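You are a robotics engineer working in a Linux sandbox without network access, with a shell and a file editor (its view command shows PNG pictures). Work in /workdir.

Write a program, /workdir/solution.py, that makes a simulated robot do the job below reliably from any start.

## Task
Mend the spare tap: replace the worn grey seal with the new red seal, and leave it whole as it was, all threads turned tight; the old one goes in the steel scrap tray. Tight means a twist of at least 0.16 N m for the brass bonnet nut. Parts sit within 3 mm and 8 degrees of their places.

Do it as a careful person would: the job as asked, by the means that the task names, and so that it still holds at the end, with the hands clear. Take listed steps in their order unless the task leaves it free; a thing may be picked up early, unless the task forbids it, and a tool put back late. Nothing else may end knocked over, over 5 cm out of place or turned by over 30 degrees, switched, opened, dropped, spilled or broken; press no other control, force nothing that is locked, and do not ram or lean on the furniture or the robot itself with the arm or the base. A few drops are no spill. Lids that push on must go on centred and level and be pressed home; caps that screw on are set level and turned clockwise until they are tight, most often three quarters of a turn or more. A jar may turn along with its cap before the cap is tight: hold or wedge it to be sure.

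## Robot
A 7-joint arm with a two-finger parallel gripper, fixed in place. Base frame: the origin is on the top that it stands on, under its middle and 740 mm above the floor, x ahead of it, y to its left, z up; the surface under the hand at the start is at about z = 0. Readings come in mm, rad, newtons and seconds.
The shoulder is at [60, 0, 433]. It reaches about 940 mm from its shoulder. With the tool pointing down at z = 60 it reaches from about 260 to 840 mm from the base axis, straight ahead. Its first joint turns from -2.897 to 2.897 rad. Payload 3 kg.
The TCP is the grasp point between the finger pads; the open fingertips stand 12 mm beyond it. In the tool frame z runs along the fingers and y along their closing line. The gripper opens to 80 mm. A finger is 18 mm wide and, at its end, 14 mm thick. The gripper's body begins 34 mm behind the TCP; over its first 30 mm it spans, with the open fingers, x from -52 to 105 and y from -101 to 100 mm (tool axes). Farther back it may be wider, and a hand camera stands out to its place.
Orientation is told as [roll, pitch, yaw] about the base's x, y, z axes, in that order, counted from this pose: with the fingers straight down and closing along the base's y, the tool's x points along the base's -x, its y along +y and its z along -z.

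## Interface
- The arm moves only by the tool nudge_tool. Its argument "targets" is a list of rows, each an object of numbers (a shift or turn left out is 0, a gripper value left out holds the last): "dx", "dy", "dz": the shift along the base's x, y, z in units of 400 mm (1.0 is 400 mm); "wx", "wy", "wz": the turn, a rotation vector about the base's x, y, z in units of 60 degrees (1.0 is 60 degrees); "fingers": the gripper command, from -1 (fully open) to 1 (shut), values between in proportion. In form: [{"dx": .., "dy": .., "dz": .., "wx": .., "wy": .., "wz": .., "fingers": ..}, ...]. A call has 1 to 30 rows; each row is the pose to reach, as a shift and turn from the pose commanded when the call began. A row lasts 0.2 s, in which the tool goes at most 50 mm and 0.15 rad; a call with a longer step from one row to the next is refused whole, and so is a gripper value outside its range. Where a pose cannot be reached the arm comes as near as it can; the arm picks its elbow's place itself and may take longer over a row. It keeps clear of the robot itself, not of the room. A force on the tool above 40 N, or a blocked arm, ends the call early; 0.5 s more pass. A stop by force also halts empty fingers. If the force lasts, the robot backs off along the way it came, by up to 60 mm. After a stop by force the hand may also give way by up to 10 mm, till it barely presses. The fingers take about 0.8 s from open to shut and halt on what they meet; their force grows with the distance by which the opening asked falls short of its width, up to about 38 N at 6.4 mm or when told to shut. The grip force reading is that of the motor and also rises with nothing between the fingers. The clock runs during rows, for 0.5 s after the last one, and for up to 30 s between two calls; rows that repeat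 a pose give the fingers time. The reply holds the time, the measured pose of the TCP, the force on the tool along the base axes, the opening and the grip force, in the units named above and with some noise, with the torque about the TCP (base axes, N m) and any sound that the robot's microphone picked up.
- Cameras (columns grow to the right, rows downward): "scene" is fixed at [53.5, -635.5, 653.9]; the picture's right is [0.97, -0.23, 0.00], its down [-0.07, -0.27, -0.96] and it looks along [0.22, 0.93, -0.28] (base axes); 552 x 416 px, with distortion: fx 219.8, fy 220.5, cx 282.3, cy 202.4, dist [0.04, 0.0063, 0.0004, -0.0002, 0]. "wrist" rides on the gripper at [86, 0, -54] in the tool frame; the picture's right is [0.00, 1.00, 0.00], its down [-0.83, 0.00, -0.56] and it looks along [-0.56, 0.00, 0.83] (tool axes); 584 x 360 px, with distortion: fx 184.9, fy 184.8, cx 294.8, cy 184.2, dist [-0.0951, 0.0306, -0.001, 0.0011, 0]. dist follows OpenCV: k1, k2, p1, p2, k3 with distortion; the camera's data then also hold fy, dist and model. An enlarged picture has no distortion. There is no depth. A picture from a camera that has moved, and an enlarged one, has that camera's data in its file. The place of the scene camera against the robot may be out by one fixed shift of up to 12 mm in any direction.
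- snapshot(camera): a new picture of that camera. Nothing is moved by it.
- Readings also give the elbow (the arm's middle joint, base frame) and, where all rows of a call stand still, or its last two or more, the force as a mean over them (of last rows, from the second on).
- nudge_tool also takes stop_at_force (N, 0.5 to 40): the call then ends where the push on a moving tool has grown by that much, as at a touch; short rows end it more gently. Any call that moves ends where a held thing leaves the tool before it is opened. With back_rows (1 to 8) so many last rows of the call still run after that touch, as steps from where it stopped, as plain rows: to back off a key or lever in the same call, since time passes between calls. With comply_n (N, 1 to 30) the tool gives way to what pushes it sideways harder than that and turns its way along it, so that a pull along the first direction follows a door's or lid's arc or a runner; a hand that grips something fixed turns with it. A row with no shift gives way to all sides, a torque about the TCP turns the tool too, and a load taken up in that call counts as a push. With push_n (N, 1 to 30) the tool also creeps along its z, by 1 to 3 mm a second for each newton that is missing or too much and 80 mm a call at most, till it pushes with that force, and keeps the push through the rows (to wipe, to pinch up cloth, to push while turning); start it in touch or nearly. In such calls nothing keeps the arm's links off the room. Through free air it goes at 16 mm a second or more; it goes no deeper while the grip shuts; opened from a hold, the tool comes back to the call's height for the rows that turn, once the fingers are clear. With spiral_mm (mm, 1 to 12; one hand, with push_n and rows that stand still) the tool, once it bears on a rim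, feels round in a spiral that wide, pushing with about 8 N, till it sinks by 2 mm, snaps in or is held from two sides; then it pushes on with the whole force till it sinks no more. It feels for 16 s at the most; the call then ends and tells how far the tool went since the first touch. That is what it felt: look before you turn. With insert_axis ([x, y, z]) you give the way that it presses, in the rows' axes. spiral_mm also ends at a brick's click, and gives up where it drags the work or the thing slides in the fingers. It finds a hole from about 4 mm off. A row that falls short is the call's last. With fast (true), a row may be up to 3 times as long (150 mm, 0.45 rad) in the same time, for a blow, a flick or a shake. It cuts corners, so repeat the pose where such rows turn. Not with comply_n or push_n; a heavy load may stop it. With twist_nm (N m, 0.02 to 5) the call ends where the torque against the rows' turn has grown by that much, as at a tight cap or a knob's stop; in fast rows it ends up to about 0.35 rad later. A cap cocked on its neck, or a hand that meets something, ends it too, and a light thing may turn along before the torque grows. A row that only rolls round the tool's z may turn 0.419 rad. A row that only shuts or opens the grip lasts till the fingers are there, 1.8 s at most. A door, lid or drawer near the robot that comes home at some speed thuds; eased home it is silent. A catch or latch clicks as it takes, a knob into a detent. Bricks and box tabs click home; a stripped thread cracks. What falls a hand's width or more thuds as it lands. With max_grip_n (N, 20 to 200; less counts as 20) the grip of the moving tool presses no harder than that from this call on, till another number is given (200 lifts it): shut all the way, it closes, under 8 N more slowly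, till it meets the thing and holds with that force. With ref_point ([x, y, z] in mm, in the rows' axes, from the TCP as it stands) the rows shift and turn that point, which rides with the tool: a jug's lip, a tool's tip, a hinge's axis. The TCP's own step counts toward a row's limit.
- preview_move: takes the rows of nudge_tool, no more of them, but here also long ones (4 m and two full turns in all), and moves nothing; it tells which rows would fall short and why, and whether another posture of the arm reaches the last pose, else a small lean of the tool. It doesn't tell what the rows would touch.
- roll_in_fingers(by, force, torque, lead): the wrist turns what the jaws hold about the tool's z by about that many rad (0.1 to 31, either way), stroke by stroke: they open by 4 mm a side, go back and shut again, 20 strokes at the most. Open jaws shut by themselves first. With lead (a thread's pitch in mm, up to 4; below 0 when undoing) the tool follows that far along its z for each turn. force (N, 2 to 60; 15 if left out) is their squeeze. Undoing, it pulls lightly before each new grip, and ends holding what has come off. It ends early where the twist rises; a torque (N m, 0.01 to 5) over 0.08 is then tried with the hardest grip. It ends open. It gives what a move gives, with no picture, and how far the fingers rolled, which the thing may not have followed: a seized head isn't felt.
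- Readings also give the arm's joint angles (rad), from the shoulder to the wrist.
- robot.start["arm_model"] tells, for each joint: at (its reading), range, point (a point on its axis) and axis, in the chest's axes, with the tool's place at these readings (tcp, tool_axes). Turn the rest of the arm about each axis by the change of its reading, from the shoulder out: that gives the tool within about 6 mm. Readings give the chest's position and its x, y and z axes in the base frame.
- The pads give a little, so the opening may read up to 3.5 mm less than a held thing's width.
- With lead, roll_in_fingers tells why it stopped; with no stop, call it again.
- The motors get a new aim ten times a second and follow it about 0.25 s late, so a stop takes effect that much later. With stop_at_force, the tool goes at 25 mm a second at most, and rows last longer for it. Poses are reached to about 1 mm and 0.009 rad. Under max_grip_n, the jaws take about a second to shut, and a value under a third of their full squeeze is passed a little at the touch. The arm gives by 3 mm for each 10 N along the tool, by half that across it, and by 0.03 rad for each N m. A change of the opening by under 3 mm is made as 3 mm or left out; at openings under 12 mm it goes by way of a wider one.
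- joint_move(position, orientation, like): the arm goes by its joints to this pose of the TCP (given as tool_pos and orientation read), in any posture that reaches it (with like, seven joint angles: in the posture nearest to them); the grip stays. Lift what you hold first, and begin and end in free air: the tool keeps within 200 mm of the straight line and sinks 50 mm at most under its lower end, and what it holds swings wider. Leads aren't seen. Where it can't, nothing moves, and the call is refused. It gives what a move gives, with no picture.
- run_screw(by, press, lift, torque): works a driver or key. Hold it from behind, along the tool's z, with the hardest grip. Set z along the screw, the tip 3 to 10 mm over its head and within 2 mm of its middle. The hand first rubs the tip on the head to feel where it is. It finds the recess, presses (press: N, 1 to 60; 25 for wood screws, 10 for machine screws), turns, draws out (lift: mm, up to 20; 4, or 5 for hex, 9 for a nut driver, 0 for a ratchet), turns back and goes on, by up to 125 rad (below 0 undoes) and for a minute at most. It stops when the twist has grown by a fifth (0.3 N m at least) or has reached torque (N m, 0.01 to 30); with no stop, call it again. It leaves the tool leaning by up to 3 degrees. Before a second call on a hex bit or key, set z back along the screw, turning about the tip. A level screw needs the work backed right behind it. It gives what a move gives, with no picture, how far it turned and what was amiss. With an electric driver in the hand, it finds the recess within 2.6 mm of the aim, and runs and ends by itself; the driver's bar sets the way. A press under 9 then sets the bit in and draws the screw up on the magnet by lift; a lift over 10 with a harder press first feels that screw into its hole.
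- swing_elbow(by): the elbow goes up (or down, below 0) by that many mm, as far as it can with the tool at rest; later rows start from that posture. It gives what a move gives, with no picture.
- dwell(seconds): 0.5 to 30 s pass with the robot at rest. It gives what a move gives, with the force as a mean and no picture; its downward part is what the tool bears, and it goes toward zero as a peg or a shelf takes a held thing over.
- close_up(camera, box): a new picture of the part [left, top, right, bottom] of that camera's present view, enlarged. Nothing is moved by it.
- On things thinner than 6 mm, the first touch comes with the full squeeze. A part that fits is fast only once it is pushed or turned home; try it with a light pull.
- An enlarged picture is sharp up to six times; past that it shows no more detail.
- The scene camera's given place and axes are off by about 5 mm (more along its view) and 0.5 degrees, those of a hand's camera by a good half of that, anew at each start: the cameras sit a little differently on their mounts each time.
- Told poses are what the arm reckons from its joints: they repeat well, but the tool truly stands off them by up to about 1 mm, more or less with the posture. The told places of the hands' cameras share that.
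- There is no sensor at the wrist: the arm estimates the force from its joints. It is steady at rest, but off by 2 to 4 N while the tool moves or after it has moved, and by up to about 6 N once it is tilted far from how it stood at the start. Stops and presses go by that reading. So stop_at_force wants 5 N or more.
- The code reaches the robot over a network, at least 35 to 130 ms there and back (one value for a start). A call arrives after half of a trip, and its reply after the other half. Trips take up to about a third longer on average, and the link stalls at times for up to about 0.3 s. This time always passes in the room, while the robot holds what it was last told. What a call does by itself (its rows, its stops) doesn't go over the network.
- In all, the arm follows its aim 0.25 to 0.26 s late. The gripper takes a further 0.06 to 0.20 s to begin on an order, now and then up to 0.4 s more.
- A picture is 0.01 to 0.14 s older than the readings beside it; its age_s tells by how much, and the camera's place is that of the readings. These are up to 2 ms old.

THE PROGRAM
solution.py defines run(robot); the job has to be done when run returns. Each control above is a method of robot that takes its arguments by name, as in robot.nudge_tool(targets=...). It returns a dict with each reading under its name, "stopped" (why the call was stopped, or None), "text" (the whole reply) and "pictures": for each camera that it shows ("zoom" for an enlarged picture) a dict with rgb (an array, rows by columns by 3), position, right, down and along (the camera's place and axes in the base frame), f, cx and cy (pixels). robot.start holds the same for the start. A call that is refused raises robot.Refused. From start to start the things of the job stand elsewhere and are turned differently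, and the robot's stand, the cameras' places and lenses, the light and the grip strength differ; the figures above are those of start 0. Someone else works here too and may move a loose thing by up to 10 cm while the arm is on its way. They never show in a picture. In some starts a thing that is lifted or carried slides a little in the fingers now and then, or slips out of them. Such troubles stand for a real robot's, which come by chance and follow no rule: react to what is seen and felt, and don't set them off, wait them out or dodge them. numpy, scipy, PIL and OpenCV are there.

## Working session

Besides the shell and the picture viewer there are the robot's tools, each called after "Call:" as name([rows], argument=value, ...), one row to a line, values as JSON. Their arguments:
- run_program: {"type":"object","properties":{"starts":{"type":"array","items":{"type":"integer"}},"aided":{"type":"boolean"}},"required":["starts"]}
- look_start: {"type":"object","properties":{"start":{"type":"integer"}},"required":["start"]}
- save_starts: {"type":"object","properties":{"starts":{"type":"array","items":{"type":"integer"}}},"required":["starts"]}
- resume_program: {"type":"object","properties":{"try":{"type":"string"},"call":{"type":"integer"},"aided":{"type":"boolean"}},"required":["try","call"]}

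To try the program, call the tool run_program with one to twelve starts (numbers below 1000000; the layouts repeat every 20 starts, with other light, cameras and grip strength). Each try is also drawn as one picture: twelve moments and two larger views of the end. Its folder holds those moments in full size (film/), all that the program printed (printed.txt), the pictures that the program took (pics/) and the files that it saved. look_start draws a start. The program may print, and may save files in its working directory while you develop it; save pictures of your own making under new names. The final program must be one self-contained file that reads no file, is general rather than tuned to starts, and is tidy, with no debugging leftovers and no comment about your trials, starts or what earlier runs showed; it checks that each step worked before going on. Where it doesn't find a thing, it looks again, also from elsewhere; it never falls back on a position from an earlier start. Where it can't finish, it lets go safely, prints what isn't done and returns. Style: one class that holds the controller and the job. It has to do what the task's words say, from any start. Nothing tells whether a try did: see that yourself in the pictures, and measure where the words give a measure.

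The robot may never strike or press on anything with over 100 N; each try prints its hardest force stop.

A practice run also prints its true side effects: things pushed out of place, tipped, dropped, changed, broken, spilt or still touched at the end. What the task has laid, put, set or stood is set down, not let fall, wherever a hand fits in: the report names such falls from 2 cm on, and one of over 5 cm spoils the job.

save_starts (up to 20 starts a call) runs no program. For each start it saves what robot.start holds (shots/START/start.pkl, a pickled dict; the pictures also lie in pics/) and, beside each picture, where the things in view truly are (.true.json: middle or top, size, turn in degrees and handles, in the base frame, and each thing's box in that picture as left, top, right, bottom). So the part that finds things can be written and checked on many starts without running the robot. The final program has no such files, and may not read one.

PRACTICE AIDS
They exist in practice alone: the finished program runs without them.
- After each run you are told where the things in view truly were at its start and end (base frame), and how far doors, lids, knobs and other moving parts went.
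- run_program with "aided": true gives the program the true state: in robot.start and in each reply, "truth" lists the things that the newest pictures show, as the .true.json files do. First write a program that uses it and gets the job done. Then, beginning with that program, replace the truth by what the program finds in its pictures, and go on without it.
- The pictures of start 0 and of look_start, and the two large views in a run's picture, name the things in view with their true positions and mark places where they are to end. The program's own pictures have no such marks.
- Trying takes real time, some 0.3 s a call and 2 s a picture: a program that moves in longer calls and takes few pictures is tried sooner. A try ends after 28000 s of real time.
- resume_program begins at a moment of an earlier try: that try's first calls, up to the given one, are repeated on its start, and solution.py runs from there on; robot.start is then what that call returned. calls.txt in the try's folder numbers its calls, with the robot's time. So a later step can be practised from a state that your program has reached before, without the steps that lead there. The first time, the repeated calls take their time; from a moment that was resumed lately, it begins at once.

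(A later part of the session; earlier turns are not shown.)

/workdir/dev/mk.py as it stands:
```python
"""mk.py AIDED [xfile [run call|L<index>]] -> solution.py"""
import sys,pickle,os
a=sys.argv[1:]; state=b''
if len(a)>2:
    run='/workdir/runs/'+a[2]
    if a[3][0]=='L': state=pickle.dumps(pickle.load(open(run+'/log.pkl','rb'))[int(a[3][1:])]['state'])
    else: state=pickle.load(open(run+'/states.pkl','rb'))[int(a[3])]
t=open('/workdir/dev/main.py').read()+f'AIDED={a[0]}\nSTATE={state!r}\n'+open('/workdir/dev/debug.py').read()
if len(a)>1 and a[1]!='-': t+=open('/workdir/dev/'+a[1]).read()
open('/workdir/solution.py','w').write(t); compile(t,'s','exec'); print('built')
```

Call:
resume_program(try="050_start145", call=171, aided=true)

```text
start 145: the program ran to its end; ended at 459 s after 77 calls; force stops 0; side effects: none; picture: runs/053_start145/film.png
truly, at the start (base frame, mm): new red seal middle [242.0, -183.0, 5.0], turned 176.0 degrees; black tap handle middle [428.0, -321.0, 163.0], turned -115.0 degrees; black shroud middle [400.0, -308.0, 109.0], turned -115.0 degrees; scrap top [309.0, -376.0, 4.0], turned -88.0 degrees; leaflet middle [407.0, 25.0, 133.0], turned -40.0 degrees
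truly, at the end (base frame, mm): new red seal middle [400.0, -308.0, 98.0], turned 155.0 degrees; blue tap cartridge middle [435.0, -445.0, 33.0], turned -29.0 degrees; black tap handle middle [409.0, -534.0, 12.0], turned -115.0 degrees; brass bonnet nut middle [262.0, -505.0, 31.0], turned -114.0 degrees; black shroud middle [186.0, -326.0, 41.0], turned -115.0 degrees; worn grey seal middle [308.0, -375.0, 9.0], turned -69.0 degrees; scrap top [309.0, -376.0, 4.0], turned -88.0 degrees; steel scrap tray middle [309.0, -376.0, 11.0], turned -88.0 degrees; leaflet middle [407.0, 25.0, 133.0], turned -40.0 degrees
EVENT recognise new seal [188.0, -178.0, 4.0] 1.0 ([187.0, -179.0, 4.0], 'yaw', -92, 'tilt', 0) ([188.0, -179.0, 5.0], 171.0, 0)
The tap: steps done
cpu 2
```

```bash
cd /workdir && python3 dev/mk.py 1
```

```text
built
```

Call:
run_program(starts=[147,148,149,150,151,152,153,154,155,156,157,158], aided=true)

```text
start 147: the program ran to its end; ended at 645 s after 315 calls; force stops 0; side effects: none; picture: runs/054_start147/film.png
truly, at the start (base frame, mm): new red seal middle [332.0, -209.0, 5.0], turned 132.0 degrees; black tap handle middle [428.0, -321.0, 163.0], turned -115.0 degrees; black shroud middle [400.0, -307.0, 109.0], turned -115.0 degrees; scrap top [189.0, -291.0, 4.0], turned 127.0 degrees
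truly, at the end (base frame, mm): black tap handle middle [428.0, -321.0, 165.0], turned -115.0 degrees; black shroud middle [400.0, -307.0, 109.0], turned -115.0 degrees; worn grey seal middle [187.0, -289.0, 9.0], turned -112.0 degrees; scrap top [189.0, -291.0, 4.0], turned 127.0 degrees; steel scrap tray middle [189.0, -291.0, 11.0], turned 127.0 degrees; leaflet middle [637.0, -71.0, 133.0], turned -48.0 degrees
The tap is mended.
cpu 9

start 148: the program ran to its end; ended at 673 s after 334 calls; force stops 0; side effects: none; picture: runs/054_start148/film.png
truly, at the start (base frame, mm): new red seal middle [30.0, -485.0, 5.0], turned -39.0 degrees; black tap handle middle [176.0, -580.0, 163.0], turned -160.0 degrees; black shroud middle [165.0, -550.0, 109.0], turned -160.0 degrees; scrap top [86.0, -352.0, 4.0], turned -177.0 degrees
truly, at the end (base frame, mm): black tap handle middle [176.0, -580.0, 164.0], turned -160.0 degrees; black shroud middle [165.0, -550.0, 109.0], turned -160.0 degrees; leaflet middle [393.0, -530.0, 133.0], turned -74.0 degrees; steel scrap tray middle [86.0, -352.0, 11.0], turned -177.0 degrees
The tap is mended.
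cpu 9

start 149: the program ran to its end; ended at 700 s after 343 calls; force stops 0; side effects: none; picture: runs/054_start149/film.png
truly, at the start (base frame, mm): new red seal middle [352.0, -221.0, 5.0], turned 173.0 degrees; black tap handle middle [499.0, -250.0, 163.0], turned -115.0 degrees; black shroud middle [470.0, -237.0, 109.0], turned -115.0 degrees; scrap top [402.0, -92.0, 4.0], turned -30.0 degrees; leaflet middle [599.0, -19.0, 133.0], turned -50.0 degrees
truly, at the end (base frame, mm): black tap handle middle [498.0, -250.0, 164.0], turned -115.0 degrees; black shroud middle [470.0, -237.0, 109.0], turned -115.0 degrees; worn grey seal middle [401.0, -92.0, 9.0], turned -138.0 degrees; scrap top [402.0, -92.0, 4.0], turned -30.0 degrees; leaflet middle [599.0, -19.0, 133.0], turned -50.0 degrees; steel scrap tray middle [402.0, -92.0, 11.0], turned -30.0 degrees
EVENT #293 624s ('the handle is not where it was') hand [420.0, -421.0, 60.0] w 57.2 <- put_on/fetch/pick/reach_for/measure
EVENT recognise handle [508.0, -406.0, 12.0] 0.91 ([503.0, -405.0, 12.0], 'yaw', -113, 'tilt', 0) ([531.0, -417.0, 12.0], -113.0, 0)
The tap is mended.
cpu 11

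start 150: the program ran to its end; ended at 697 s after 340 calls; force stops 0; side effects: none; picture: runs/054_start150/film.png
truly, at the start (base frame, mm): new red seal middle [212.0, -372.0, 5.0], turned 148.0 degrees; black tap handle middle [126.0, -429.0, 163.0], turned -160.0 degrees; black shroud middle [115.0, -400.0, 109.0], turned -160.0 degrees; scrap top [80.0, -261.0, 4.0], turned -19.0 degrees; leaflet middle [413.0, -203.0, 133.0], turned -78.0 degrees
truly, at the end (base frame, mm): black tap handle middle [125.0, -429.0, 165.0], turned -160.0 degrees; black shroud middle [115.0, -400.0, 109.0], turned -160.0 degrees; worn grey seal middle [79.0, -258.0, 9.0], turned -140.0 degrees; scrap top [80.0, -261.0, 4.0], turned -19.0 degrees; steel scrap tray middle [80.0, -261.0, 11.0], turned -19.0 degrees; leaflet middle [413.0, -203.0, 133.0], turned -78.0 degrees
EVENT #39 50s ('the handle slipped') hand [41.0, -456.0, 192.0] w 0.0 <- take_off/move_aside/set_down/park/travel/jump
EVENT recognise handle [-170.0, -311.0, 12.0] 0.98 ([-150.0, -320.0, 12.0], 'yaw', 38, 'tilt', 0) ([-171.0, -295.0, 12.0], 39.0, 0)
The tap is mended.
cpu 11

start 151: the program ran to its end; ended at 810 s after 404 calls; force stops 0; side effects: none; picture: runs/054_start151/film.png
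truly, at the start (base frame, mm): new red seal middle [322.0, 545.0, 5.0], turned 133.0 degrees; black tap handle middle [280.0, 385.0, 163.0], turned 155.0 degrees; black shroud middle [293.0, 414.0, 109.0], turned 155.0 degrees; scrap top [470.0, 605.0, 4.0], turned -135.0 degrees; leaflet middle [617.0, 329.0, 133.0], turned -144.0 degrees
truly, at the end (base frame, mm): black tap handle middle [280.0, 386.0, 166.0], turned 154.0 degrees; black shroud middle [293.0, 414.0, 109.0], turned 45.0 degrees; worn grey seal middle [470.0, 605.0, 9.0], turned 169.0 degrees; scrap top [470.0, 605.0, 4.0], turned -135.0 degrees; steel scrap tray middle [470.0, 605.0, 11.0], turned -135.0 degrees; leaflet middle [617.0, 329.0, 133.0], turned -144.0 degrees
EVENT #176 372s ('the new seal sits askew on its post') hand [292.0, 411.0, 154.0] w 36.9 <- put_on/press_seal_home
EVENT #301 648s ('the shroud slipped') hand [185.0, 569.0, 125.0] w 0.0 <- put_on/travel/go/slide
EVENT recognise shroud [228.0, 501.0, 15.0] 1.0 ([221.0, 505.0, 41.0], 'yaw', -108, 'tilt', 0) ([220.0, 506.0, 41.0], 151.0, 0)
EVENT #364 759s ('the handle is not home') hand [293.0, 413.0, 212.0] w 57.7 <- put_on
The tap is mended.
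cpu 11

start 152: the program ran to its end; ended at 680 s after 343 calls; force stops 0; side effects: none; picture: runs/054_start152/film.png
truly, at the start (base frame, mm): new red seal middle [594.0, 205.0, 5.0], turned 140.0 degrees; black tap handle middle [492.0, 102.0, 163.0], turned 155.0 degrees; black shroud middle [506.0, 131.0, 109.0], turned 155.0 degrees; scrap top [682.0, 322.0, 4.0], turned -135.0 degrees
truly, at the end (base frame, mm): black tap handle middle [492.0, 102.0, 165.0], turned 154.0 degrees; black shroud middle [506.0, 131.0, 109.0], turned 155.0 degrees; worn grey seal middle [685.0, 323.0, 9.0], turned 158.0 degrees; scrap top [682.0, 322.0, 4.0], turned -135.0 degrees; leaflet middle [799.0, -1.0, 133.0], turned -138.0 degrees; steel scrap tray middle [682.0, 322.0, 11.0], turned -135.0 degrees
The tap is mended.
cpu 9

start 153: the program ran to its end; ended at 701 s after 332 calls; force stops 0; side effects: none; picture: runs/054_start153/film.png
truly, at the start (base frame, mm): new red seal middle [527.0, 228.0, 5.0], turned -74.0 degrees; black tap handle middle [521.0, 124.0, 163.0], turned 110.0 degrees; black shroud middle [550.0, 135.0, 109.0], turned 110.0 degrees; scrap top [711.0, 77.0, 4.0], turned -64.0 degrees; leaflet middle [598.0, -190.0, 133.0], turned -175.0 degrees
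truly, at the end (base frame, mm): black tap handle middle [520.0, 124.0, 165.0], turned 111.0 degrees; black shroud middle [550.0, 135.0, 109.0], turned 110.0 degrees; worn grey seal middle [711.0, 79.0, 9.0], turned 113.0 degrees; scrap top [711.0, 77.0, 4.0], turned -64.0 degrees; steel scrap tray middle [711.0, 77.0, 11.0], turned -64.0 degrees; leaflet middle [598.0, -190.0, 133.0], turned -175.0 degrees
The tap is mended.
cpu 9

start 154: the program ran to its end; ended at 651 s after 306 calls; force stops 10, the hardest at 61 N; side effects: none; picture: runs/054_start154/film.png
truly, at the start (base frame, mm): new red seal middle [0.0, -454.0, 5.0], turned 160.0 degrees; black tap handle middle [176.0, -530.0, 163.0], turned -160.0 degrees; black shroud middle [165.0, -500.0, 109.0], turned -160.0 degrees; scrap top [155.0, -240.0, 4.0], turned -90.0 degrees
truly, at the end (base frame, mm): blue tap cartridge middle [164.0, -498.0, 134.0], turned -160.0 degrees; black tap handle middle [20.0, -654.0, 12.0], turned -158.0 degrees; brass bonnet nut middle [165.0, -500.0, 110.0], turned -159.0 degrees; black shroud middle [43.0, -356.0, 41.0], turned -160.0 degrees; leaflet middle [438.0, -353.0, 133.0], turned -100.0 degrees
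EVENT #44 63s ('the handle is not where it was') hand [19.0, -622.0, 60.0] w 58.1 <- take_off/move_aside/set_down/park/measure
EVENT recognise handle [10.0, -625.0, 12.0] 0.96 ([8.0, -625.0, 12.0], 'yaw', -158, 'tilt', 0) ([20.0, -654.0, 12.0], -158.0, 0)
EVENT #274 615s ('the nut is not home') hand [164.0, -500.0, 204.0] w 66.2 <- put_on
EVENT #288 634s ('the hand was held up on its way') hand [163.0, -496.0, 143.0] w 44.4 <- put_on/fetch/pick/lift_off/go
EVENT #290 636s ('the hand was held up on its way') hand [163.0, -496.0, 143.0] w 44.4 <- put_on/travel/go
EVENT #292 637s ('the hand was held up on its way') hand [163.0, -496.0, 143.0] w 44.4 <- put_on/travel/go
EVENT #294 638s ('the hand was held up on its way') hand [163.0, -496.0, 143.0] w 44.4 <- put_on/travel/go
EVENT #296 640s ('the hand was held up on its way') hand [163.0, -496.0, 143.0] w 44.4 <- put_on/travel/go
EVENT #298 641s ('the hand was held up on its way') hand [163.0, -496.0, 143.0] w 44.4 <- put_on/travel/go
EVENT #300 642s ('the hand was held up on its way') hand [163.0, -496.0, 143.0] w 44.4 <- put_on/travel/go
Stopped: the nut could not be handled. 
cpu 11

start 155: the program ran to its end; ended at 744 s after 349 calls; force stops 1, the hardest at 40 N; side effects: none; picture: runs/054_start155/film.png
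truly, at the start (base frame, mm): new red seal middle [165.0, 584.0, 5.0], turned -57.0 degrees; black tap handle middle [126.0, 470.0, 163.0], turned -160.0 degrees; black shroud middle [115.0, 500.0, 109.0], turned -160.0 degrees; scrap top [105.0, 760.0, 4.0], turned -90.0 degrees
truly, at the end (base frame, mm): black tap handle middle [127.0, 471.0, 165.0], turned -158.0 degrees; black shroud middle [115.0, 500.0, 109.0], turned -160.0 degrees; scrap top [105.0, 760.0, 4.0], turned -90.0 degrees; steel scrap tray middle [105.0, 760.0, 11.0], turned -90.0 degrees; leaflet middle [433.0, 688.0, 133.0], turned -97.0 degrees
EVENT #45 65s ('the handle is not where it was') hand [-60.0, 567.0, 59.0] w 57.3 <- take_off/move_aside/set_down/park/measure
EVENT recognise handle [-55.0, 556.0, 12.0] 0.98 ([-54.0, 560.0, 12.0], 'yaw', -193, 'tilt', 0) ([-62.0, 529.0, 12.0], 167.0, 0)
The tap is mended.
cpu 11

start 156: the program ran to its end; ended at 741 s after 349 calls; force stops 0; side effects: none; picture: runs/054_start156/film.png
truly, at the start (base frame, mm): new red seal middle [329.0, 532.0, 5.0], turned -102.0 degrees; black tap handle middle [280.0, 385.0, 163.0], turned 155.0 degrees; black shroud middle [293.0, 414.0, 109.0], turned 155.0 degrees; scrap top [470.0, 605.0, 4.0], turned -135.0 degrees; leaflet middle [483.0, 196.0, 133.0], turned -152.0 degrees
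truly, at the end (base frame, mm): black tap handle middle [281.0, 385.0, 165.0], turned 156.0 degrees; black shroud middle [293.0, 414.0, 109.0], turned 155.0 degrees; worn grey seal middle [471.0, 605.0, 9.0], turned 158.0 degrees; scrap top [470.0, 605.0, 4.0], turned -135.0 degrees; leaflet middle [483.0, 196.0, 133.0], turned -152.0 degrees; steel scrap tray middle [470.0, 605.0, 11.0], turned -135.0 degrees
EVENT #92 245s ('the nut slipped') hand [293.0, 414.0, 214.0] w 19.6 <- take_off/move_aside/pick/lift_off/go/slide
The tap is mended.
cpu 9

start 157: the program ran to its end; ended at 673 s after 333 calls; force stops 0; side effects: none; picture: runs/054_start157/film.png
truly, at the start (base frame, mm): new red seal middle [453.0, -125.0, 5.0], turned -110.0 degrees; black tap handle middle [499.0, -250.0, 163.0], turned -115.0 degrees; black shroud middle [470.0, -237.0, 109.0], turned -115.0 degrees; scrap top [279.0, -60.0, 4.0], turned -45.0 degrees; leaflet middle [643.0, 52.0, 133.0], turned -49.0 degrees; steel scrap tray middle [279.0, -60.0, 11.0], turned -45.0 degrees
truly, at the end (base frame, mm): black tap handle middle [498.0, -249.0, 164.0], turned -114.0 degrees; black shroud middle [470.0, -237.0, 109.0], turned -115.0 degrees; worn grey seal middle [275.0, -58.0, 9.0], turned -129.0 degrees; scrap top [279.0, -60.0, 4.0], turned -45.0 degrees; steel scrap tray middle [279.0, -60.0, 11.0], turned -45.0 degrees; leaflet middle [643.0, 52.0, 133.0], turned -49.0 degrees
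The tap is mended.
cpu 9

start 158: the program ran to its end; ended at 714 s after 343 calls; force stops 0; side effects: none; picture: runs/054_start158/film.png
truly, at the start (base frame, mm): new red seal middle [169.0, -498.0, 5.0], turned -3.0 degrees; black tap handle middle [76.0, -530.0, 163.0], turned -160.0 degrees; black shroud middle [65.0, -500.0, 109.0], turned -160.0 degrees; scrap top [103.0, -324.0, 4.0], turned -177.0 degrees
truly, at the end (base frame, mm): black tap handle middle [75.0, -530.0, 165.0], turned -160.0 degrees; black shroud middle [65.0, -500.0, 109.0], turned -160.0 degrees; worn grey seal middle [102.0, -325.0, 9.0], turned -157.0 degrees; scrap top [103.0, -324.0, 4.0], turned -177.0 degrees; steel scrap tray middle [103.0, -324.0, 11.0], turned -177.0 degrees; leaflet middle [353.0, -400.0, 133.0], turned -91.0 degrees
The tap is mended.
cpu 9
```

```bash
cd /workdir && awk -F'[# ]' '/^#/{n=$2} n>=236 && n<=292' runs/054_start154/trace.txt | cut -c1-330 | head -70
```

```text
#236 462 put_on/release/back_off/slide [163.5, -496.4, 201.3] F [-2.1, 0.4, 0.6] w 49.7 0.1 q [-0.05, 0.02, -0.16]
#237 463 put_on/travel/jump [165.0, -500.0, 202.4] F [-0.5, 1.7, -0.2] w 49.7 0.0 q [-0.05, 0.02, -0.16]
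   fit cartridge match 0.98 at [164.6, -499.9, 100.5] rel [-0.2, -0.0, -101.9] rot [0.6, -0.0] | err [-0.3, -0.1, -0.9] yaw 0.7 truetilt 0
===== put_on nut
#239 465 put_on/fetch/pick/reach_for/travel/jump [73.3, -525.4, 202.1] F [1.9, 0.1, 2.6] w 49.7 0.0 q [0.01, -0.01, -0.32]
#240 467 put_on/fetch/pick/reach_for/travel/jump [-21.5, -533.8, 202.4] F [-0.4, 1.9, 1.1] w 49.7 0.0 q [0.01, -0.01, -0.49]
#241 471 put_on/fetch/pick/reach_for/travel/go/slide [-22.8, -532.9, 98.6] F [-0.4, -1.4, 0.7] w 65.5 0.0 q [-0.0, 0.0, -0.5]
   fit nut match 0.73 at [-22.6, -533.3, 0.0] rel [0.3, 0.3, -98.6] rot [-0.3, 0.1] | err [-1.8, 0.0, 0.4] yaw -1.1 truetilt 0
#243 472 put_on/fetch/pick/reach_for/go/slide [-22.8, -533.0, 98.7] F [-0.3, -1.3, 0.7] w 65.5 0.0 q [-0.0, 0.0, -0.5]
#244 474 put_on/fetch/pick/reach_for/slide [-22.5, -533.4, 56.0] F [0.0, 0.2, 3.2] w 65.5 0.0 q [-0.0, 0.0, -0.51]
#245 476 put_on/fetch/pick/close_on/fingers [-22.4, -533.2, 56.0] F [0.3, 0.2, 3.3] w 44.6 41.9 q [-0.01, 0.0, -0.5]
#246 477 put_on/fetch/pick/back_off/slide [-22.5, -532.8, 69.1] F [-2.0, 1.8, -1.6] w 44.6 42.2 q [-0.01, 0.0, -0.51]
   fit nut match 0.91 at [-22.4, -533.0, 13.1] rel [0.2, 0.2, -56.0] rot [-0.3, 0.1] | err [-2.0, 0.3, -0.5] yaw -1.1 truetilt 0
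#248 481 put_on/travel/go/slide [-22.7, -532.9, 234.3] F [-1.3, 1.6, -3.0] w 44.6 42.3 q [0.01, -0.0, -0.5]
#249 482 put_on/travel/jump [73.6, -524.2, 233.8] F [-2.0, 0.6, -1.9] w 44.6 42.2 q [0.04, -0.02, -0.31]
#250 483 put_on/travel/jump [164.6, -499.5, 234.1] F [-1.5, -1.5, 0.1] w 44.6 42.1 q [-0.03, 0.02, -0.16]
   fit nut match 0.90 at [165.0, -499.7, 178.1] rel [0.2, 0.2, -56.0] rot [-0.3, 0.1] | err [-1.2, 0.4, 0.5] yaw -1.2 truetilt 0
#252 484 put_on/go/slide [164.7, -499.6, 234.5] F [-1.3, -1.3, 0.7] w 44.6 41.9 q [-0.03, 0.01, -0.16]
#253 490 put_on/lower/slide [164.5, -499.5, 172.4] F [0.0, 1.4, 2.8] w 44.6 41.3 q [-0.03, 0.03, -0.17]
#254 493 put_on/lower/slide [164.1, -499.5, 143.9] F [0.2, -0.2, 0.4] w 44.6 42.0 q [-0.03, 0.04, -0.18]
#255 495 put_on/lower/slide [164.5, -498.7, 141.3] F [-0.3, -0.3, -1.3] w 44.6 41.9 q [-0.03, 0.04, -0.18] stopped in row 6: the force on the tool changed by as much as was asked
#256 496 put_on/ease_off [164.5, -498.8, 141.3] F [0.4, 3.8, -0.3] w 44.6 41.3 q [-0.03, 0.04, -0.18]
#257 526 put_on/tighten/roll [164.3, -499.1, 139.9] F [0.6, -0.7, 1.7] w 67.7 0.0 q [-0.16, 0.21, -0.29] fingers rolled: 6.283 strokes: 4
#258 527 put_on/tighten/turn_back/turn_to/slide [164.7, -499.9, 139.8] F [-0.2, -0.2, 1.4] w 67.7 0.1 q [-0.16, 0.21, -0.29]
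#259 528 put_on/tighten/turn_back/turn_to/go/slide [164.7, -499.9, 139.9] F [-0.2, -0.2, 1.4] w 67.7 0.1 q [-0.16, 0.21, -0.29]
#260 558 put_on/tighten/roll [164.3, -499.1, 138.5] F [0.0, 0.0, 0.7] w 67.7 0.1 q [-0.24, 0.32, -0.37] fingers rolled: 6.283 strokes: 4
#261 559 put_on/tighten/turn_back/turn_to/slide [164.9, -500.0, 138.2] F [0.6, 0.5, 0.7] w 67.7 0.0 q [-0.24, 0.32, -0.37]
#262 560 put_on/tighten/turn_back/turn_to/go/slide [165.3, -499.8, 137.9] F [-0.8, -1.9, 1.0] w 67.7 0.1 q [-0.23, 0.32, -0.38]
#263 591 put_on/tighten/roll [164.3, -499.0, 136.2] F [-1.3, -0.3, 0.5] w 67.9 0.1 q [-0.28, 0.39, -0.43] fingers rolled: 6.283 strokes: 4
#264 592 put_on/tighten/turn_back/turn_to/slide [164.6, -499.9, 136.2] F [-1.4, 0.4, 1.1] w 67.9 0.0 q [-0.28, 0.39, -0.43]
#265 593 put_on/tighten/turn_back/turn_to/go/slide [164.5, -499.8, 136.6] F [-1.1, 0.6, 1.4] w 67.9 0.1 q [-0.29, 0.38, -0.41]
#266 607 put_on/tighten/roll [164.4, -499.6, 136.4] F [1.0, -0.1, 2.5] w 66.2 0.1 q [-0.34, 0.44, -0.21] fingers rolled: 0.192 strokes: 2 stopped: the twist at the wrist rose to the torque asked for
#267 608 put_on/tighten/turn_back/turn_to/slide [164.6, -499.7, 136.2] F [-0.5, 1.5, 0.5] w 66.2 0.0 q [-0.29, 0.38, -0.42]
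#268 609 put_on/tighten/turn_back/turn_to/go/slide [164.5, -499.6, 136.2] F [-0.6, 1.5, 0.6] w 66.2 0.0 q [-0.29, 0.38, -0.41]
#269 610 put_on/tighten/go/slide [164.8, -499.7, 200.0] F [-0.9, -0.3, -1.2] w 66.2 0.1 q [-0.4, 0.26, -0.33]
#270 611 put_on/travel/straighten/back_off/slide [164.5, -499.6, 206.0] F [-0.5, -0.1, -2.1] w 66.2 0.0 q [-0.41, 0.25, -0.32]
#271 613 put_on/travel/straighten/jump [164.3, -499.9, 206.5] F [-2.0, 0.5, 0.1] w 66.2 0.1 q [0.02, -0.01, -0.13]
#272 614 put_on/travel/jump [164.3, -499.9, 206.4] F [-1.9, 0.5, 0.1] w 66.2 0.1 q [0.02, -0.01, -0.14]
#273 615 put_on/travel/go/slide [164.4, -499.8, 204.5] F [-1.1, -0.1, 0.4] w 66.2 0.0 q [0.02, -0.01, -0.14]
   fit nut match 0.73 at [164.6, -499.9, 78.9] rel [-0.0, -0.2, -125.6] rot [0.1, 0.1] | err [-0.2, -0.4, 0.3] yaw -1.0 truetilt 0
   fit nut match 0.85 at [163.9, -497.4, 81.5] rel [-2.6, -0.1, -123.0] rot [0.1, 0.1] | err [-2.8, -0.2, 2.9] yaw -1.0 truetilt 0
EVENT #274 615s ('the nut is not home') hand [164.0, -500.0, 204.0] w 66.2 <- put_on
Trying again: the nut is not home.
#275 616 recover/fingers [164.4, -499.8, 204.5] F [-1.2, -0.1, 0.3] w 66.2 0.0 q [0.02, -0.01, -0.14]
#276 617 recover/back_off/slide [164.4, -499.3, 243.9] F [-0.6, -1.2, -1.8] w 66.2 0.1 q [0.02, 0.0, -0.14]
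#277 618 recover/find_part/travel/jump [164.4, -499.5, 243.8] F [-0.7, -1.3, -1.8] w 66.2 0.0 q [0.02, 0.0, -0.14]
#278 619 recover/find_part/travel/go/slide [164.3, -499.9, 210.0] F [0.3, 0.7, 2.3] w 79.9 0.0 q [0.01, 0.0, -0.14]
   fit nut match 0.69 at [164.6, -499.9, 78.2] rel [0.1, -0.1, -131.8] rot [0.1, 0.0] | err [-0.2, -0.4, -0.4] yaw -1.0 truetilt 0
   fit nut match 0.88 at [163.8, -497.0, 81.5] rel [-2.8, 0.1, -128.5] rot [0.1, 0.0] | err [-3.2, -0.1, 2.9] yaw -1.0 truetilt 0
   fit nut match 0.69 at [164.6, -499.9, 78.2] rel [0.1, -0.1, -131.8] rot [0.1, 0.0] | err [-0.2, -0.4, -0.4] yaw -1.0 truetilt 0
   fit nut match 0.88 at [163.8, -497.0, 81.5] rel [-2.8, 0.1, -128.5] rot [0.1, 0.0] | err [-3.2, -0.1, 2.9] yaw -1.0 truetilt 0
   fit nut match 0.44 at [164.6, -499.9, 84.2] rel [0.1, -0.1, -125.8] rot [0.1, 0.0] | err [-0.2, -0.3, 5.6] yaw -1.0 truetilt 0
   fit nut match 0.38 at [164.2, -500.6, 83.7] rel [0.6, -0.7, -126.3] rot [0.1, 0.0] | err [0.3, -0.9, 5.1] yaw -1.0 truetilt 0
   fit nut match 0.83 at [162.8, -496.3, 81.4] rel [-3.9, -0.6, -128.6] rot [0.2, 1.4] | err [-4.2, -0.8, 2.8] yaw -0.9 truetilt 0
   fit nut match 0.32 at [164.6, -499.9, 100.3] rel [0.1, -0.1, -109.7] rot [0.1, 0.0] | err [-0.2, -0.3, 21.7] yaw -1.0 truetilt 0
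   fit nut match 0.37 at [165.4, -500.9, 99.7] rel [1.3, 0.4, -110.3] rot [0.1, 0.0] | err [1.0, 0.1, 21.1] yaw -1.0 truetilt 0
   fit nut match 0.34 at [165.5, -501.1, 101.1] rel [1.6, 0.4, -108.9] rot [0.1, -1.5] | err [1.2, 0.1, 22.5] yaw -1.0 truetilt 0
#280 621 put_on/fetch/pick/reach_for/travel/jump [163.8, -496.5, 209.6] F [-1.3, -1.2, 0.6] w 79.9 0.0 q [0.01, 0.0, -0.14]
#281 622 put_on/fetch/pick/reach_for/travel/go/slide [163.6, -496.9, 206.6] F [-0.5, 0.0, 1.3] w 66.0 0.1 q [0.01, 0.0, -0.14]
   fit nut match 0.81 at [163.8, -497.0, 81.7] rel [0.2, -0.2, -124.9] rot [0.1, 0.0] | err [-3.2, -0.1, 3.1] yaw -1.0 truetilt 0
   fit nut match 0.84 at [163.7, -497.5, 81.3] rel [0.6, -0.5, -125.3] rot [0.1, 0.0] | err [-2.8, -0.3, 2.7] yaw -1.0 truetilt 0
   fit nut match 0.86 at [163.5, -497.1, 81.3] rel [0.1, -0.5, -125.3] rot [0.1, 0.6] | err [-3.3, -0.4, 2.7] yaw -1.0 truetilt 0
#283 623 put_on/fetch/pick/reach_for/go/slide [163.7, -496.9, 206.8] F [-0.4, -0.1, 1.1] w 66.0 0.0 q [0.01, 0.0, -0.14]
#284 626 put_on/fetch/pick/reach_for/slide [163.6, -497.2, 138.2] F [-2.3, -0.7, 2.8] w 66.0 0.1 q [0.0, 0.01, -0.15]
#285 628 put_on/fetch/pick/close_on/fingers [163.8, -497.1, 138.1] F [-2.1, -0.6, 3.2] w 44.6 42.4 q [0.0, 0.01, -0.15]
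#286 631 put_on/fetch/pick/lift_off/slide [163.2, -495.5, 142.8] F [-1.0, -0.6, -0.7] w 44.4 41.4 q [-0.01, 0.01, -0.14] stopped in row 11: the force on the tool passed its limit at 41 N (the readings are from after the stop)
#287 633 put_on/fetch/pick/lift_off/slide [163.2, -495.5, 142.9] F [0.2, -11.0, -35.4] w 44.4 41.8 q [-0.01, 0.01, -0.14]
#288 634 put_on/fetch/pick/lift_off/go/slide [163.2, -495.5, 142.9] F [-1.0, 0.2, -3.0] w 44.4 41.2 q [-0.01, 0.01, -0.14] stopped in row 2: the force on the tool passed its limit at 49 N (the readings are from after the stop)
EVENT #288 634s ('the hand was held up on its way') hand [163.0, -496.0, 143.0] w 44.4 <- put_on/fetch/pick/lift_off/go
Trying again: the hand was held up on its way.
```

```bash
cd /workdir && awk -F'[# ]' '/^#/{n=$2} n>=340 && n<=404' runs/054_start151/trace.txt | cut -c1-200 | grep -v "/push " | head -50;  awk -F'[# ]' '/^#/{n=$2} n>=38 && n<=45' runs/054_start154/trace.txt | cut -c1-200; awk -F'[# ]' '/^#/{n=$2} n>=38 && n<=45' runs/054_start155/trace.txt | cut -c1-200
```

```text
#340 720 put_on/travel/go/slide [292.9, 412.5, 210.4] F [-0.9, 1.1, -0.5] w 74.4 0.0 q [0.05, -0.02, -0.05]
#341 721 put_on/travel/jump [293.2, 413.3, 211.4] F [-0.7, 0.4, -0.1] w 74.4 0.1 q [0.05, -0.02, -0.06]
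   fit shroud match 0.94 at [293.5, 413.0, 66.7] rel [-0.1, -0.3, -144.7] rot [-179.9, 0.0] | err [-0.7, -0.8, -1.3] yaw 109.6 truetilt 0
===== put_on handle
#343 724 put_on/fetch/pick/reach_for/travel/jump [205.1, 448.2, 210.6] F [0.3, -0.2, -0.6] w 74.4 0.1 q [0.06, -0.02, -1.23]
#344 726 put_on/fetch/pick/reach_for/travel/jump [111.5, 465.1, 211.2] F [1.4, -1.1, 0.5] w 74.4 0.1 q [0.07, -0.02, -2.4]
#345 731 put_on/fetch/pick/reach_for/travel/go/slide [111.7, 464.7, 59.8] F [-0.8, 0.4, 0.4] w 57.5 0.1 q [0.02, -0.08, -2.35]
   fit handle match 0.77 at [111.9, 464.7, 0.0] rel [-0.0, 0.3, -59.8] rot [5.7, -0.1] | err [0.1, 0.4, -0.1] yaw -0.5 truetilt 0
#347 732 put_on/fetch/pick/reach_for/go/slide [111.7, 464.8, 59.8] F [-0.9, 0.5, 0.4] w 57.5 0.0 q [0.02, -0.08, -2.35]
#348 735 put_on/fetch/pick/reach_for/slide [112.3, 464.6, 13.6] F [0.4, -0.8, 0.6] w 57.5 0.0 q [0.01, -0.1, -2.34]
#349 736 put_on/fetch/pick/close_on/fingers [112.4, 464.7, 13.9] F [0.7, -1.1, 0.8] w 35.4 36.0 q [0.01, -0.1, -2.34]
#350 737 put_on/fetch/pick/back_off/slide [112.5, 464.3, 28.0] F [0.3, -0.4, -2.7] w 35.4 36.5 q [0.01, -0.1, -2.33]
   fit handle match 0.71 at [112.3, 464.2, 14.1] rel [0.2, -0.0, -13.9] rot [5.3, -0.1] | err [0.2, 0.4, -0.0] yaw 0.3 truetilt 0
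   fit handle match 0.99 at [110.5, 462.8, 11.8] rel [2.5, -0.2, -16.2] rot [5.4, -0.5] | err [2.5, 0.3, -2.4] yaw 0.4 truetilt 0
   fit handle match 0.99 at [110.5, 462.8, 11.8] rel [2.5, -0.2, -16.2] rot [5.4, -0.5] | err [2.5, 0.3, -2.4] yaw 0.4 truetilt 0
#352 740 put_on/travel/go/slide [111.7, 464.2, 194.5] F [0.5, 0.5, -1.7] w 35.4 36.5 q [0.09, -0.06, -2.37]
#353 742 put_on/travel/jump [206.0, 449.4, 194.4] F [0.6, 0.1, -1.5] w 35.4 35.5 q [0.04, -0.01, -2.75]
#354 743 put_on/travel/jump [295.1, 415.3, 194.4] F [-0.6, -0.5, -0.8] w 35.4 35.6 q [0.04, -0.01, -3.1]
   fit handle match 0.96 at [293.6, 413.3, 178.2] rel [2.4, -0.2, -16.2] rot [6.6, -0.5] | err [1.8, -0.0, -3.0] yaw 1.2 truetilt 0
   fit handle match 0.96 at [293.6, 413.3, 178.2] rel [2.4, -0.2, -16.2] rot [7.0, -0.5] | err [1.8, -0.0, -3.0] yaw 1.6 truetilt 0
#356 744 put_on/go/slide [295.1, 415.2, 194.7] F [-0.3, 0.0, -0.8] w 35.4 36.6 q [0.04, -0.01, -3.09]
#357 746 put_on/lower/slide [295.2, 415.2, 180.7] F [0.2, 0.2, 0.9] w 35.4 35.8 q [0.04, -0.02, -3.09] stopped in row 8: the force on the tool changed by as much as was asked
#358 753 put_on [295.3, 414.0, 161.9] F [-0.1, 0.1, 1.7] w 35.8 35.3 q [0.04, -0.04, -3.07] the tool went since the first touch: [0.0, -1.4, -18.6] stopped in row 3: it sank and bears again, or is hel
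#360 756 put_on/release/fingers [295.3, 414.4, 160.9] F [0.8, 0.6, 0.6] w 57.7 0.1 q [0.04, -0.04, -3.07]
#361 757 put_on/release/back_off/slide [294.9, 414.2, 205.8] F [0.3, -0.1, -1.9] w 57.7 0.1 q [0.06, -0.03, -3.08]
#362 758 put_on/travel/go/slide [294.9, 413.9, 212.7] F [0.6, 0.7, -0.9] w 57.7 0.0 q [0.07, -0.03, -3.08]
#363 759 put_on/travel/jump [293.1, 412.9, 212.2] F [0.7, 0.7, -0.5] w 57.7 0.1 q [0.01, -0.0, -3.11]
   fit handle match 0.98 at [293.5, 413.0, 150.3] rel [-0.2, 0.2, -61.9] rot [5.7, -0.1] | err [1.3, -0.5, -2.9] yaw 0.7 truetilt 0
EVENT #364 759s ('the handle is not home') hand [293.0, 413.0, 212.0] w 57.7 <- put_on
Trying again: the handle is not home.
#365 760 recover/fingers [293.0, 413.1, 212.2] F [0.6, 0.9, -0.5] w 57.7 0.0 q [0.01, -0.0, -3.11]
#366 761 recover/back_off/slide [293.7, 412.7, 252.8] F [0.4, 0.7, -0.5] w 57.7 0.1 q [0.02, -0.0, -3.11]
#367 762 recover/find_part/travel/jump [293.2, 413.2, 252.9] F [0.4, 0.8, -0.4] w 57.7 0.1 q [0.03, -0.0, -3.11]
#368 763 recover/find_part/travel/go/slide [293.3, 413.5, 238.1] F [-0.9, 0.5, 1.6] w 79.7 0.1 q [0.03, -0.01, -3.11]
   fit handle match 0.98 at [293.5, 413.0, 149.7] rel [0.5, 0.4, -88.4] rot [5.6, -0.1] | err [1.3, -0.5, -3.5] yaw 0.6 truetilt 0
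   fit handle match 0.98 at [293.5, 413.0, 149.7] rel [0.5, 0.4, -88.4] rot [5.6, -0.1] | err [1.3, -0.5, -3.5] yaw 0.6 truetilt 0
   fit handle match 0.98 at [293.5, 413.0, 149.7] rel [0.5, 0.4, -88.4] rot [5.6, -0.1] | err [1.3, -0.5, -3.5] yaw 0.6 truetilt 0
#370 764 put_on/fetch/pick/reach_for/travel/jump [293.3, 413.6, 238.4] F [-0.9, 0.5, 1.6] w 79.7 0.0 q [0.03, -0.01, -3.11]
#371 765 put_on/fetch/pick/reach_for/travel/go/slide [293.5, 413.8, 209.7] F [-0.4, 0.4, 1.7] w 57.7 0.0 q [0.03, -0.01, -3.1]
#372 766 put_on/fetch/pick/reach_for/go/slide [293.4, 413.6, 209.4] F [-0.5, 0.2, 1.7] w 57.7 0.2 q [0.03, -0.01, -3.1]
#373 769 put_on/fetch/pick/reach_for/slide [293.3, 413.4, 164.2] F [-0.5, -0.7, 1.3] w 57.7 0.2 q [0.04, -0.04, -3.09]
#374 770 put_on/fetch/pick/close_on/fingers [293.5, 413.2, 164.1] F [-0.3, -0.7, 1.4] w 35.4 36.5 q [0.04, -0.04, -3.09]
#375 773 put_on/fetch/pick/lift_off/slide [293.4, 413.5, 183.3] F [0.2, -0.1, -1.4] w 35.4 36.0 q [0.05, -0.03, -3.09]
#376 774 put_on/fetch/pick/lift_off/go/slide [292.9, 412.8, 193.4] F [-0.6, 0.2, -1.6] w 35.4 36.2 q [0.05, -0.03, -3.09]
   fit handle match 0.96 at [291.7, 411.2, 178.9] rel [2.1, -0.2, -14.4] rot [5.8, -0.2] | err [3.4, 0.3, -3.7] yaw -0.3 truetilt 1
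   fit handle match 1.00 at [292.4, 412.4, 180.6] rel [0.6, -0.2, -12.8] rot [5.5, -0.4] | err [2.0, 0.3, -2.1] yaw -0.6 truetilt 1
   fit handle match 1.00 at [292.5, 412.5, 180.9] rel [0.4, -0.2, -12.5] rot [5.5, -0.9] | err [1.8, 0.3, -1.8] yaw -0.6 truetilt 1
#378 775 put_on/travel/jump [293.5, 413.9, 192.9] F [-0.9, -0.4, -1.2] w 35.4 35.3 q [0.05, -0.03, -3.09]
#379 776 put_on/travel/go/slide [293.5, 413.8, 190.4] F [-1.1, 0.0, -0.7] w 35.4 36.4 q [0.05, -0.03, -3.09]
   fit handle match 0.94 at [293.1, 413.6, 177.9] rel [0.4, -0.2, -12.5] rot [6.1, -0.9] | err [2.0, -0.0, -1.8] yaw 0.1 truetilt 1
#38 56 take_off/move_aside/set_down/park/travel/go/slide [19.1, -622.3, 27.8] F [-0.7, -0.2, -0.4] w 35.0 42.0 q [-0.03, 0.06, -0.45]
   fit handle match 1.00 at [19.1, -622.3, 13.7] rel [0.0, -0.0, -14.1] rot [-0.1, -0.1] | err [0.6, 0.9, -0.6] yaw -0.2 truetilt 4
   fit handle match 1.00 at [19.1, -622.3, 13.7] rel [0.0, -0.0, -14.1] rot [-0.1, -0.1] | err [0.6, 0.9, -0.6] yaw -0.2 truetilt 4
#40 58 take_off/move_aside/set_down/park/lower/slide [19.4, -621.9, 16.3] F [-2.5, -0.6, 1.0] w 35.0 41.5 q [-0.02, 0.06, -0.45]
#41 60 take_off/move_aside/set_down/park/lower/slide [19.0, -622.2, 14.9] F [-1.8, 0.2, 2.4] w 35.0 42.3 q [-0.02, 0.06, -0.45] stopped in row 8: the force on the tool changed by as much as was asked
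#42 62 take_off/move_aside/set_down/park/release/fingers [19.0, -622.2, 14.9] F [-1.5, -0.3, 1.6] w 58.1 0.1 q [-0.02, 0.06, -0.45]
#43 63 take_off/move_aside/set_down/park/release/back_off/slide [19.4, -621.7, 60.1] F [0.4, -0.1, 0.1] w 58.1 0.0 q [-0.03, 0.06, -0.46]
   fit handle match 0.08 at [19.4, -622.1, 0.0] rel [0.4, -0.4, -60.1] rot [1.5, 0.0] | err [0.8, 11.4, -0.2] yaw -0.5 truetilt 0
EVENT #44 63s ('the handle is not where it was') hand [19.0, -622.0, 60.0] w 58.1 <- take_off/move_aside/set_down/park/measure
Trying again: the handle is not where it was.
#45 64 recover/fingers [19.3, -622.0, 60.2] F [0.1, -0.1, 0.3] w 58.1 0.2 q [-0.03, 0.06, -0.46]
#38 53 take_off/move_aside/set_down/park/travel/go/slide [-86.1, 526.9, 200.3] F [1.4, -0.3, 0.5] w 35.5 41.9 q [-0.18, -0.42, -1.81]
#39 58 take_off/move_aside/set_down/park/travel/go/slide [-62.4, 564.0, 28.4] F [0.1, 0.0, -0.9] w 35.5 42.1 q [-0.21, -0.44, -1.77]
   fit handle match 0.45 at [-62.0, 563.4, 13.8] rel [3.8, 1.0, -14.1] rot [30.0, -12.8] | err [6.1, 2.2, 0.7] yaw 6.7 truetilt 18
   fit handle match 0.98 at [-60.3, 567.3, 14.0] rel [-0.2, -0.0, -14.9] rot [23.3, 3.5] | err [2.0, 1.1, -0.2] yaw 0.6 truetilt 18
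   fit handle match 0.99 at [-60.3, 567.3, 14.0] rel [-0.2, -0.0, -14.9] rot [23.3, 3.5] | err [2.0, 1.1, -0.2] yaw 0.6 truetilt 18
#41 60 take_off/move_aside/set_down/park/lower/slide [-63.0, 565.8, 17.3] F [1.4, 0.0, -0.8] w 35.5 42.1 q [0.22, -0.32, -2.1]
#42 63 take_off/move_aside/set_down/park/lower/slide [-62.7, 566.3, 14.5] F [0.5, 0.8, 1.6] w 35.5 42.2 q [0.21, -0.32, -2.1] stopped in row 10: the force on the tool changed by as much as was asked
#43 64 take_off/move_aside/set_down/park/release/fingers [-62.7, 566.3, 14.5] F [0.3, 1.0, 0.9] w 57.3 0.0 q [0.21, -0.32, -2.1]
#44 65 take_off/move_aside/set_down/park/release/back_off/slide [-60.2, 567.3, 58.9] F [0.7, 0.0, 0.4] w 57.3 0.0 q [0.25, -0.31, -2.1]
   fit handle match 0.47 at [-54.8, 559.4, 0.0] rel [-1.1, 9.3, -58.9] rot [14.6, 3.8] | err [-0.3, 0.0, -0.1] yaw -9.9 truetilt 0
EVENT #45 65s ('the handle is not where it was') hand [-60.0, 567.0, 59.0] w 57.3 <- take_off/move_aside/set_down/park/measure
Trying again: the handle is not where it was.
```

```bash
cd /workdir && awk -F'[# ]' '/^#/{n=$2} n>=168 && n<=190' runs/054_start151/trace.txt | cut -c1-200 | head -50; cat dev/ev.py; cat dev/coll.py
```

```text
#168 362 put_on/travel/go/slide [292.8, 412.9, 135.7] F [0.2, 0.8, 0.0] w 25.9 5.2 q [0.01, -0.03, -0.05]
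   fit new seal match 0.91 at [293.4, 412.7, 123.2] rel [-0.8, -0.5, -12.5] rot [-39.0, 3.4] | err [-2.3, -0.4, 0.8] yaw 136.6 truetilt 4
#170 364 put_on/go/slide [293.2, 413.1, 135.3] F [0.0, 0.2, 0.3] w 25.9 4.9 q [0.01, -0.03, -0.05]
#171 365 put_on/lower/slide [293.2, 413.0, 122.8] F [0.1, 0.2, 1.2] w 25.9 5.2 q [0.01, -0.03, -0.04]
#172 368 put_on/lower/slide [293.3, 413.2, 121.5] F [-0.1, 0.1, 1.8] w 25.9 5.2 q [0.01, -0.03, -0.04] stopped in row 7: the force on the tool changed by as much as was asked
#173 369 put_on/ease_off [293.4, 413.2, 121.5] F [0.1, 0.5, -1.7] w 25.9 5.7 q [0.01, -0.03, -0.04]
#174 370 put_on/release/fingers [293.4, 413.3, 122.4] F [-0.8, -0.1, 0.1] w 36.9 0.0 q [0.01, -0.03, -0.04]
#175 372 put_on/release/back_off/slide [292.0, 411.1, 154.3] F [0.5, 0.4, -2.0] w 36.9 0.1 q [0.02, -0.03, -0.04]
   fit new seal match 0.53 at [294.0, 413.0, 109.2] rel [-0.6, -0.6, -45.2] rot [-39.0, 3.4] | err [-1.8, -0.8, 0.7] yaw 136.6 truetilt 2
   fit new seal match 1.00 at [295.6, 417.2, 105.8] rel [3.6, -0.3, -48.8] rot [-39.0, 3.4] | err [2.5, -0.5, -3.0] yaw 136.6 truetilt 2
EVENT #176 372s ('the new seal sits askew on its post') hand [292.0, 411.0, 154.0] w 36.9 <- put_on/press_seal_home
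Trying again: the new seal sits askew on its post.
#177 373 recover/fingers [292.0, 411.2, 154.1] F [0.4, 0.3, -2.0] w 36.9 0.0 q [0.02, -0.03, -0.04]
#178 374 recover/back_off/slide [290.4, 409.2, 194.1] F [1.0, -0.5, 0.0] w 36.9 0.0 q [0.03, -0.02, -0.05]
#179 375 recover/find_part/travel/jump [293.2, 413.4, 193.4] F [-1.6, -1.3, 0.4] w 36.9 0.1 q [0.04, -0.01, -0.06]
#180 376 recover/find_part/travel/go/slide [293.6, 413.2, 179.0] F [-0.9, -0.5, 1.4] w 79.6 0.0 q [0.04, -0.02, -0.06]
   fit new seal match 0.11 at [293.5, 413.0, 89.2] rel [-0.2, -0.1, -89.8] rot [-179.9, -0.0] | err [-2.0, -0.4, -19.4] yaw -4.4 truetilt 2
   fit new seal match 0.17 at [295.4, 417.8, 94.3] rel [5.0, 0.2, -84.7] rot [-179.9, -0.0] | err [3.2, -0.1, -14.3] yaw -4.4 truetilt 2
   fit new seal match 1.00 at [294.8, 416.3, 106.1] rel [3.3, 0.1, -72.9] rot [-179.9, -2.2] | err [1.5, -0.1, -2.5] yaw -4.4 truetilt 2
   fit new seal match 0.19 at [293.5, 413.0, 100.8] rel [-0.2, -0.1, -78.2] rot [-179.9, -0.0] | err [-2.0, -0.4, -7.8] yaw -4.4 truetilt 2
   fit new seal match 1.00 at [295.0, 417.0, 105.3] rel [4.0, 0.2, -73.7] rot [-179.9, -0.0] | err [2.2, -0.1, -3.3] yaw -4.4 truetilt 2
   fit new seal match 0.55 at [293.5, 413.0, 110.0] rel [-0.2, -0.1, -69.0] rot [-179.9, -0.0] | err [-2.0, -0.3, 1.4] yaw -4.4 truetilt 2
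   fit new seal match 1.00 at [295.0, 417.0, 105.3] rel [4.0, 0.2, -73.7] rot [-179.9, -0.0] | err [2.2, -0.1, -3.3] yaw -4.4 truetilt 2
   fit new seal match 0.55 at [293.5, 413.0, 110.0] rel [-0.2, -0.1, -69.0] rot [-179.9, -0.0] | err [-2.0, -0.3, 1.4] yaw -4.4 truetilt 2
   fit new seal match 1.00 at [295.0, 417.0, 105.3] rel [4.0, 0.2, -73.7] rot [-179.9, -0.0] | err [2.2, -0.1, -3.3] yaw -4.4 truetilt 2
   fit new seal match 0.55 at [293.5, 413.0, 110.0] rel [-0.2, -0.1, -69.0] rot [-179.9, -0.0] | err [-2.0, -0.3, 1.4] yaw -4.4 truetilt 2
   fit new seal match 1.00 at [295.0, 417.0, 105.3] rel [4.0, 0.2, -73.7] rot [-179.9, -0.0] | err [2.2, -0.1, -3.3] yaw -4.4 truetilt 2
#182 377 put_on/fetch/pick/reach_for/travel/jump [295.0, 417.0, 179.2] F [-0.8, -0.8, 0.7] w 79.6 0.0 q [0.04, -0.02, -0.05]
#183 379 put_on/fetch/pick/reach_for/travel/go/slide [294.8, 417.0, 151.5] F [0.9, -0.2, 0.2] w 36.7 0.0 q [0.03, -0.03, -0.05]
   fit new seal match 1.00 at [294.8, 416.3, 106.6] rel [-0.6, -0.4, -44.9] rot [-179.9, -2.2] | err [1.5, -0.1, -2.0] yaw -4.4 truetilt 2
#185 380 put_on/fetch/pick/reach_for/go/slide [294.8, 416.9, 151.7] F [1.0, -0.2, 0.2] w 36.7 0.2 q [0.03, -0.03, -0.05]
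#186 383 put_on/fetch/pick/reach_for/lower/slide [295.0, 417.1, 122.4] F [0.8, 1.7, 0.4] w 36.7 0.0 q [0.03, -0.04, -0.04]
#187 385 put_on/fetch/pick/reach_for/lower/slide [294.9, 417.0, 116.0] F [1.2, 0.9, 0.4] w 36.7 0.0 q [0.03, -0.04, -0.04]
#188 386 put_on/fetch/pick/reach_for/slide [294.8, 416.9, 117.2] F [1.8, 0.3, 0.2] w 36.7 0.0 q [0.03, -0.04, -0.04]
#189 388 put_on/fetch/pick/close_on/fingers [295.1, 416.8, 117.4] F [2.5, -0.1, 0.4] w 21.7 24.3 q [0.03, -0.04, -0.04] stopped in row 1: the held thing left the tool
#190 391 put_on/fetch/pick/lift_off/slide [295.1, 417.1, 137.2] F [-0.5, -0.3, -1.7] w 25.6 5.1 q [0.03, -0.04, -0.04]
import sys; sys.path.insert(0,'/workdir/dev')
from off import *
import collections
M.SWELL=float(sys.argv[1])
R=collections.defaultdict(list); neg=[]
for n in PARTS:
  for j,v,e in cases(n):
    if int(e['run'][:3])<38 or e['run']=='048_start136' and n=='old seal' and e['call']>133: continue
    t=truth(e,n); T=true_pose(e,n); j.close_up_of=lambda *a,**k: v; mid=[{'handle':31,'cartridge':-2.3}.get(n,0),0,PARTS[n].height/2]
    last=[0]; f0=j.fit
    def f(*a,**k): p=f0(*a,**k); last.append(p[1]); return p
    j.fit=f
    if e['tag'].endswith('measure') and n in j.places: kind='meas'; g=j.places[n].copy(); fn=lambda: j.measure(n)
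    elif e['tag'].endswith('look_in_hand') and j.held: kind='hand'; g=v.hand@j.grip; fn=j.look_in_hand
    else: continue
    try: fn(); ok=True
    except LookupError: ok=False
    p=j.places[n] if kind=='meas' else v.hand@j.grip
    if norm(apply(g,mid)-t['centre'])>20: neg.append((round(max(last),2),n)); continue
    if t['tilt']>150 and tilt_of(g)<1 and kind=='hand': continue
    dy=np.degrees(wrap(yaw_of(p)-yaw_of(T)))*PARTS[n].keyed*(t['tilt']<10)
    R[n,kind].append((max(last),norm(apply(p,mid)-t['centre']),abs((dy+45)%90-45),abs(np.degrees(tilt_of(p))-t['tilt'])))
for k,x in R.items():
    x=np.array(x); print(*k,len(x),'match',r(np.sort(x[:,0])[:3],2),r(np.median(x[:,0]),2),'err',r(np.median(x[:,1])),r(np.sort(x[:,1])[-4:]),'yaw',r(np.sort(x[:,2])[-3:],0),'tilt',r(np.sort(x[:,3])[-3:],0))
print('neg',sorted(neg)[-5:])
"""collect log entries with truth into small per-part pickles"""
from off import *
import glob,pickle,collections
out=collections.defaultdict(list)
for d in sorted(glob.glob('/workdir/runs/0*_start*')):
    if int(d.split('/')[-1][:3])<35: continue
    try: L=pickle.load(open(d+'/log.pkl','rb'))
    except Exception: continue
    for i,e in enumerate(L):
        if e['name'] in PARTS and 'dist' not in e['pic'] and e['truth'] and truth(e,e['name']) and e['state'].get('tap') is not None:
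            e=dict(e,run=d.split('/')[-1]); rec=e['tag'].endswith('recognise')
            if not rec: e['state']={k:v for k,v in e['state'].items() if k!='table'}
            out[('rec' if rec else e['name'])].append(e)
for k,v in out.items(): pickle.dump(v,open('/workdir/dev/c_'+k.replace(' ','_')+'.pkl','wb')); print(k,len(v))
```

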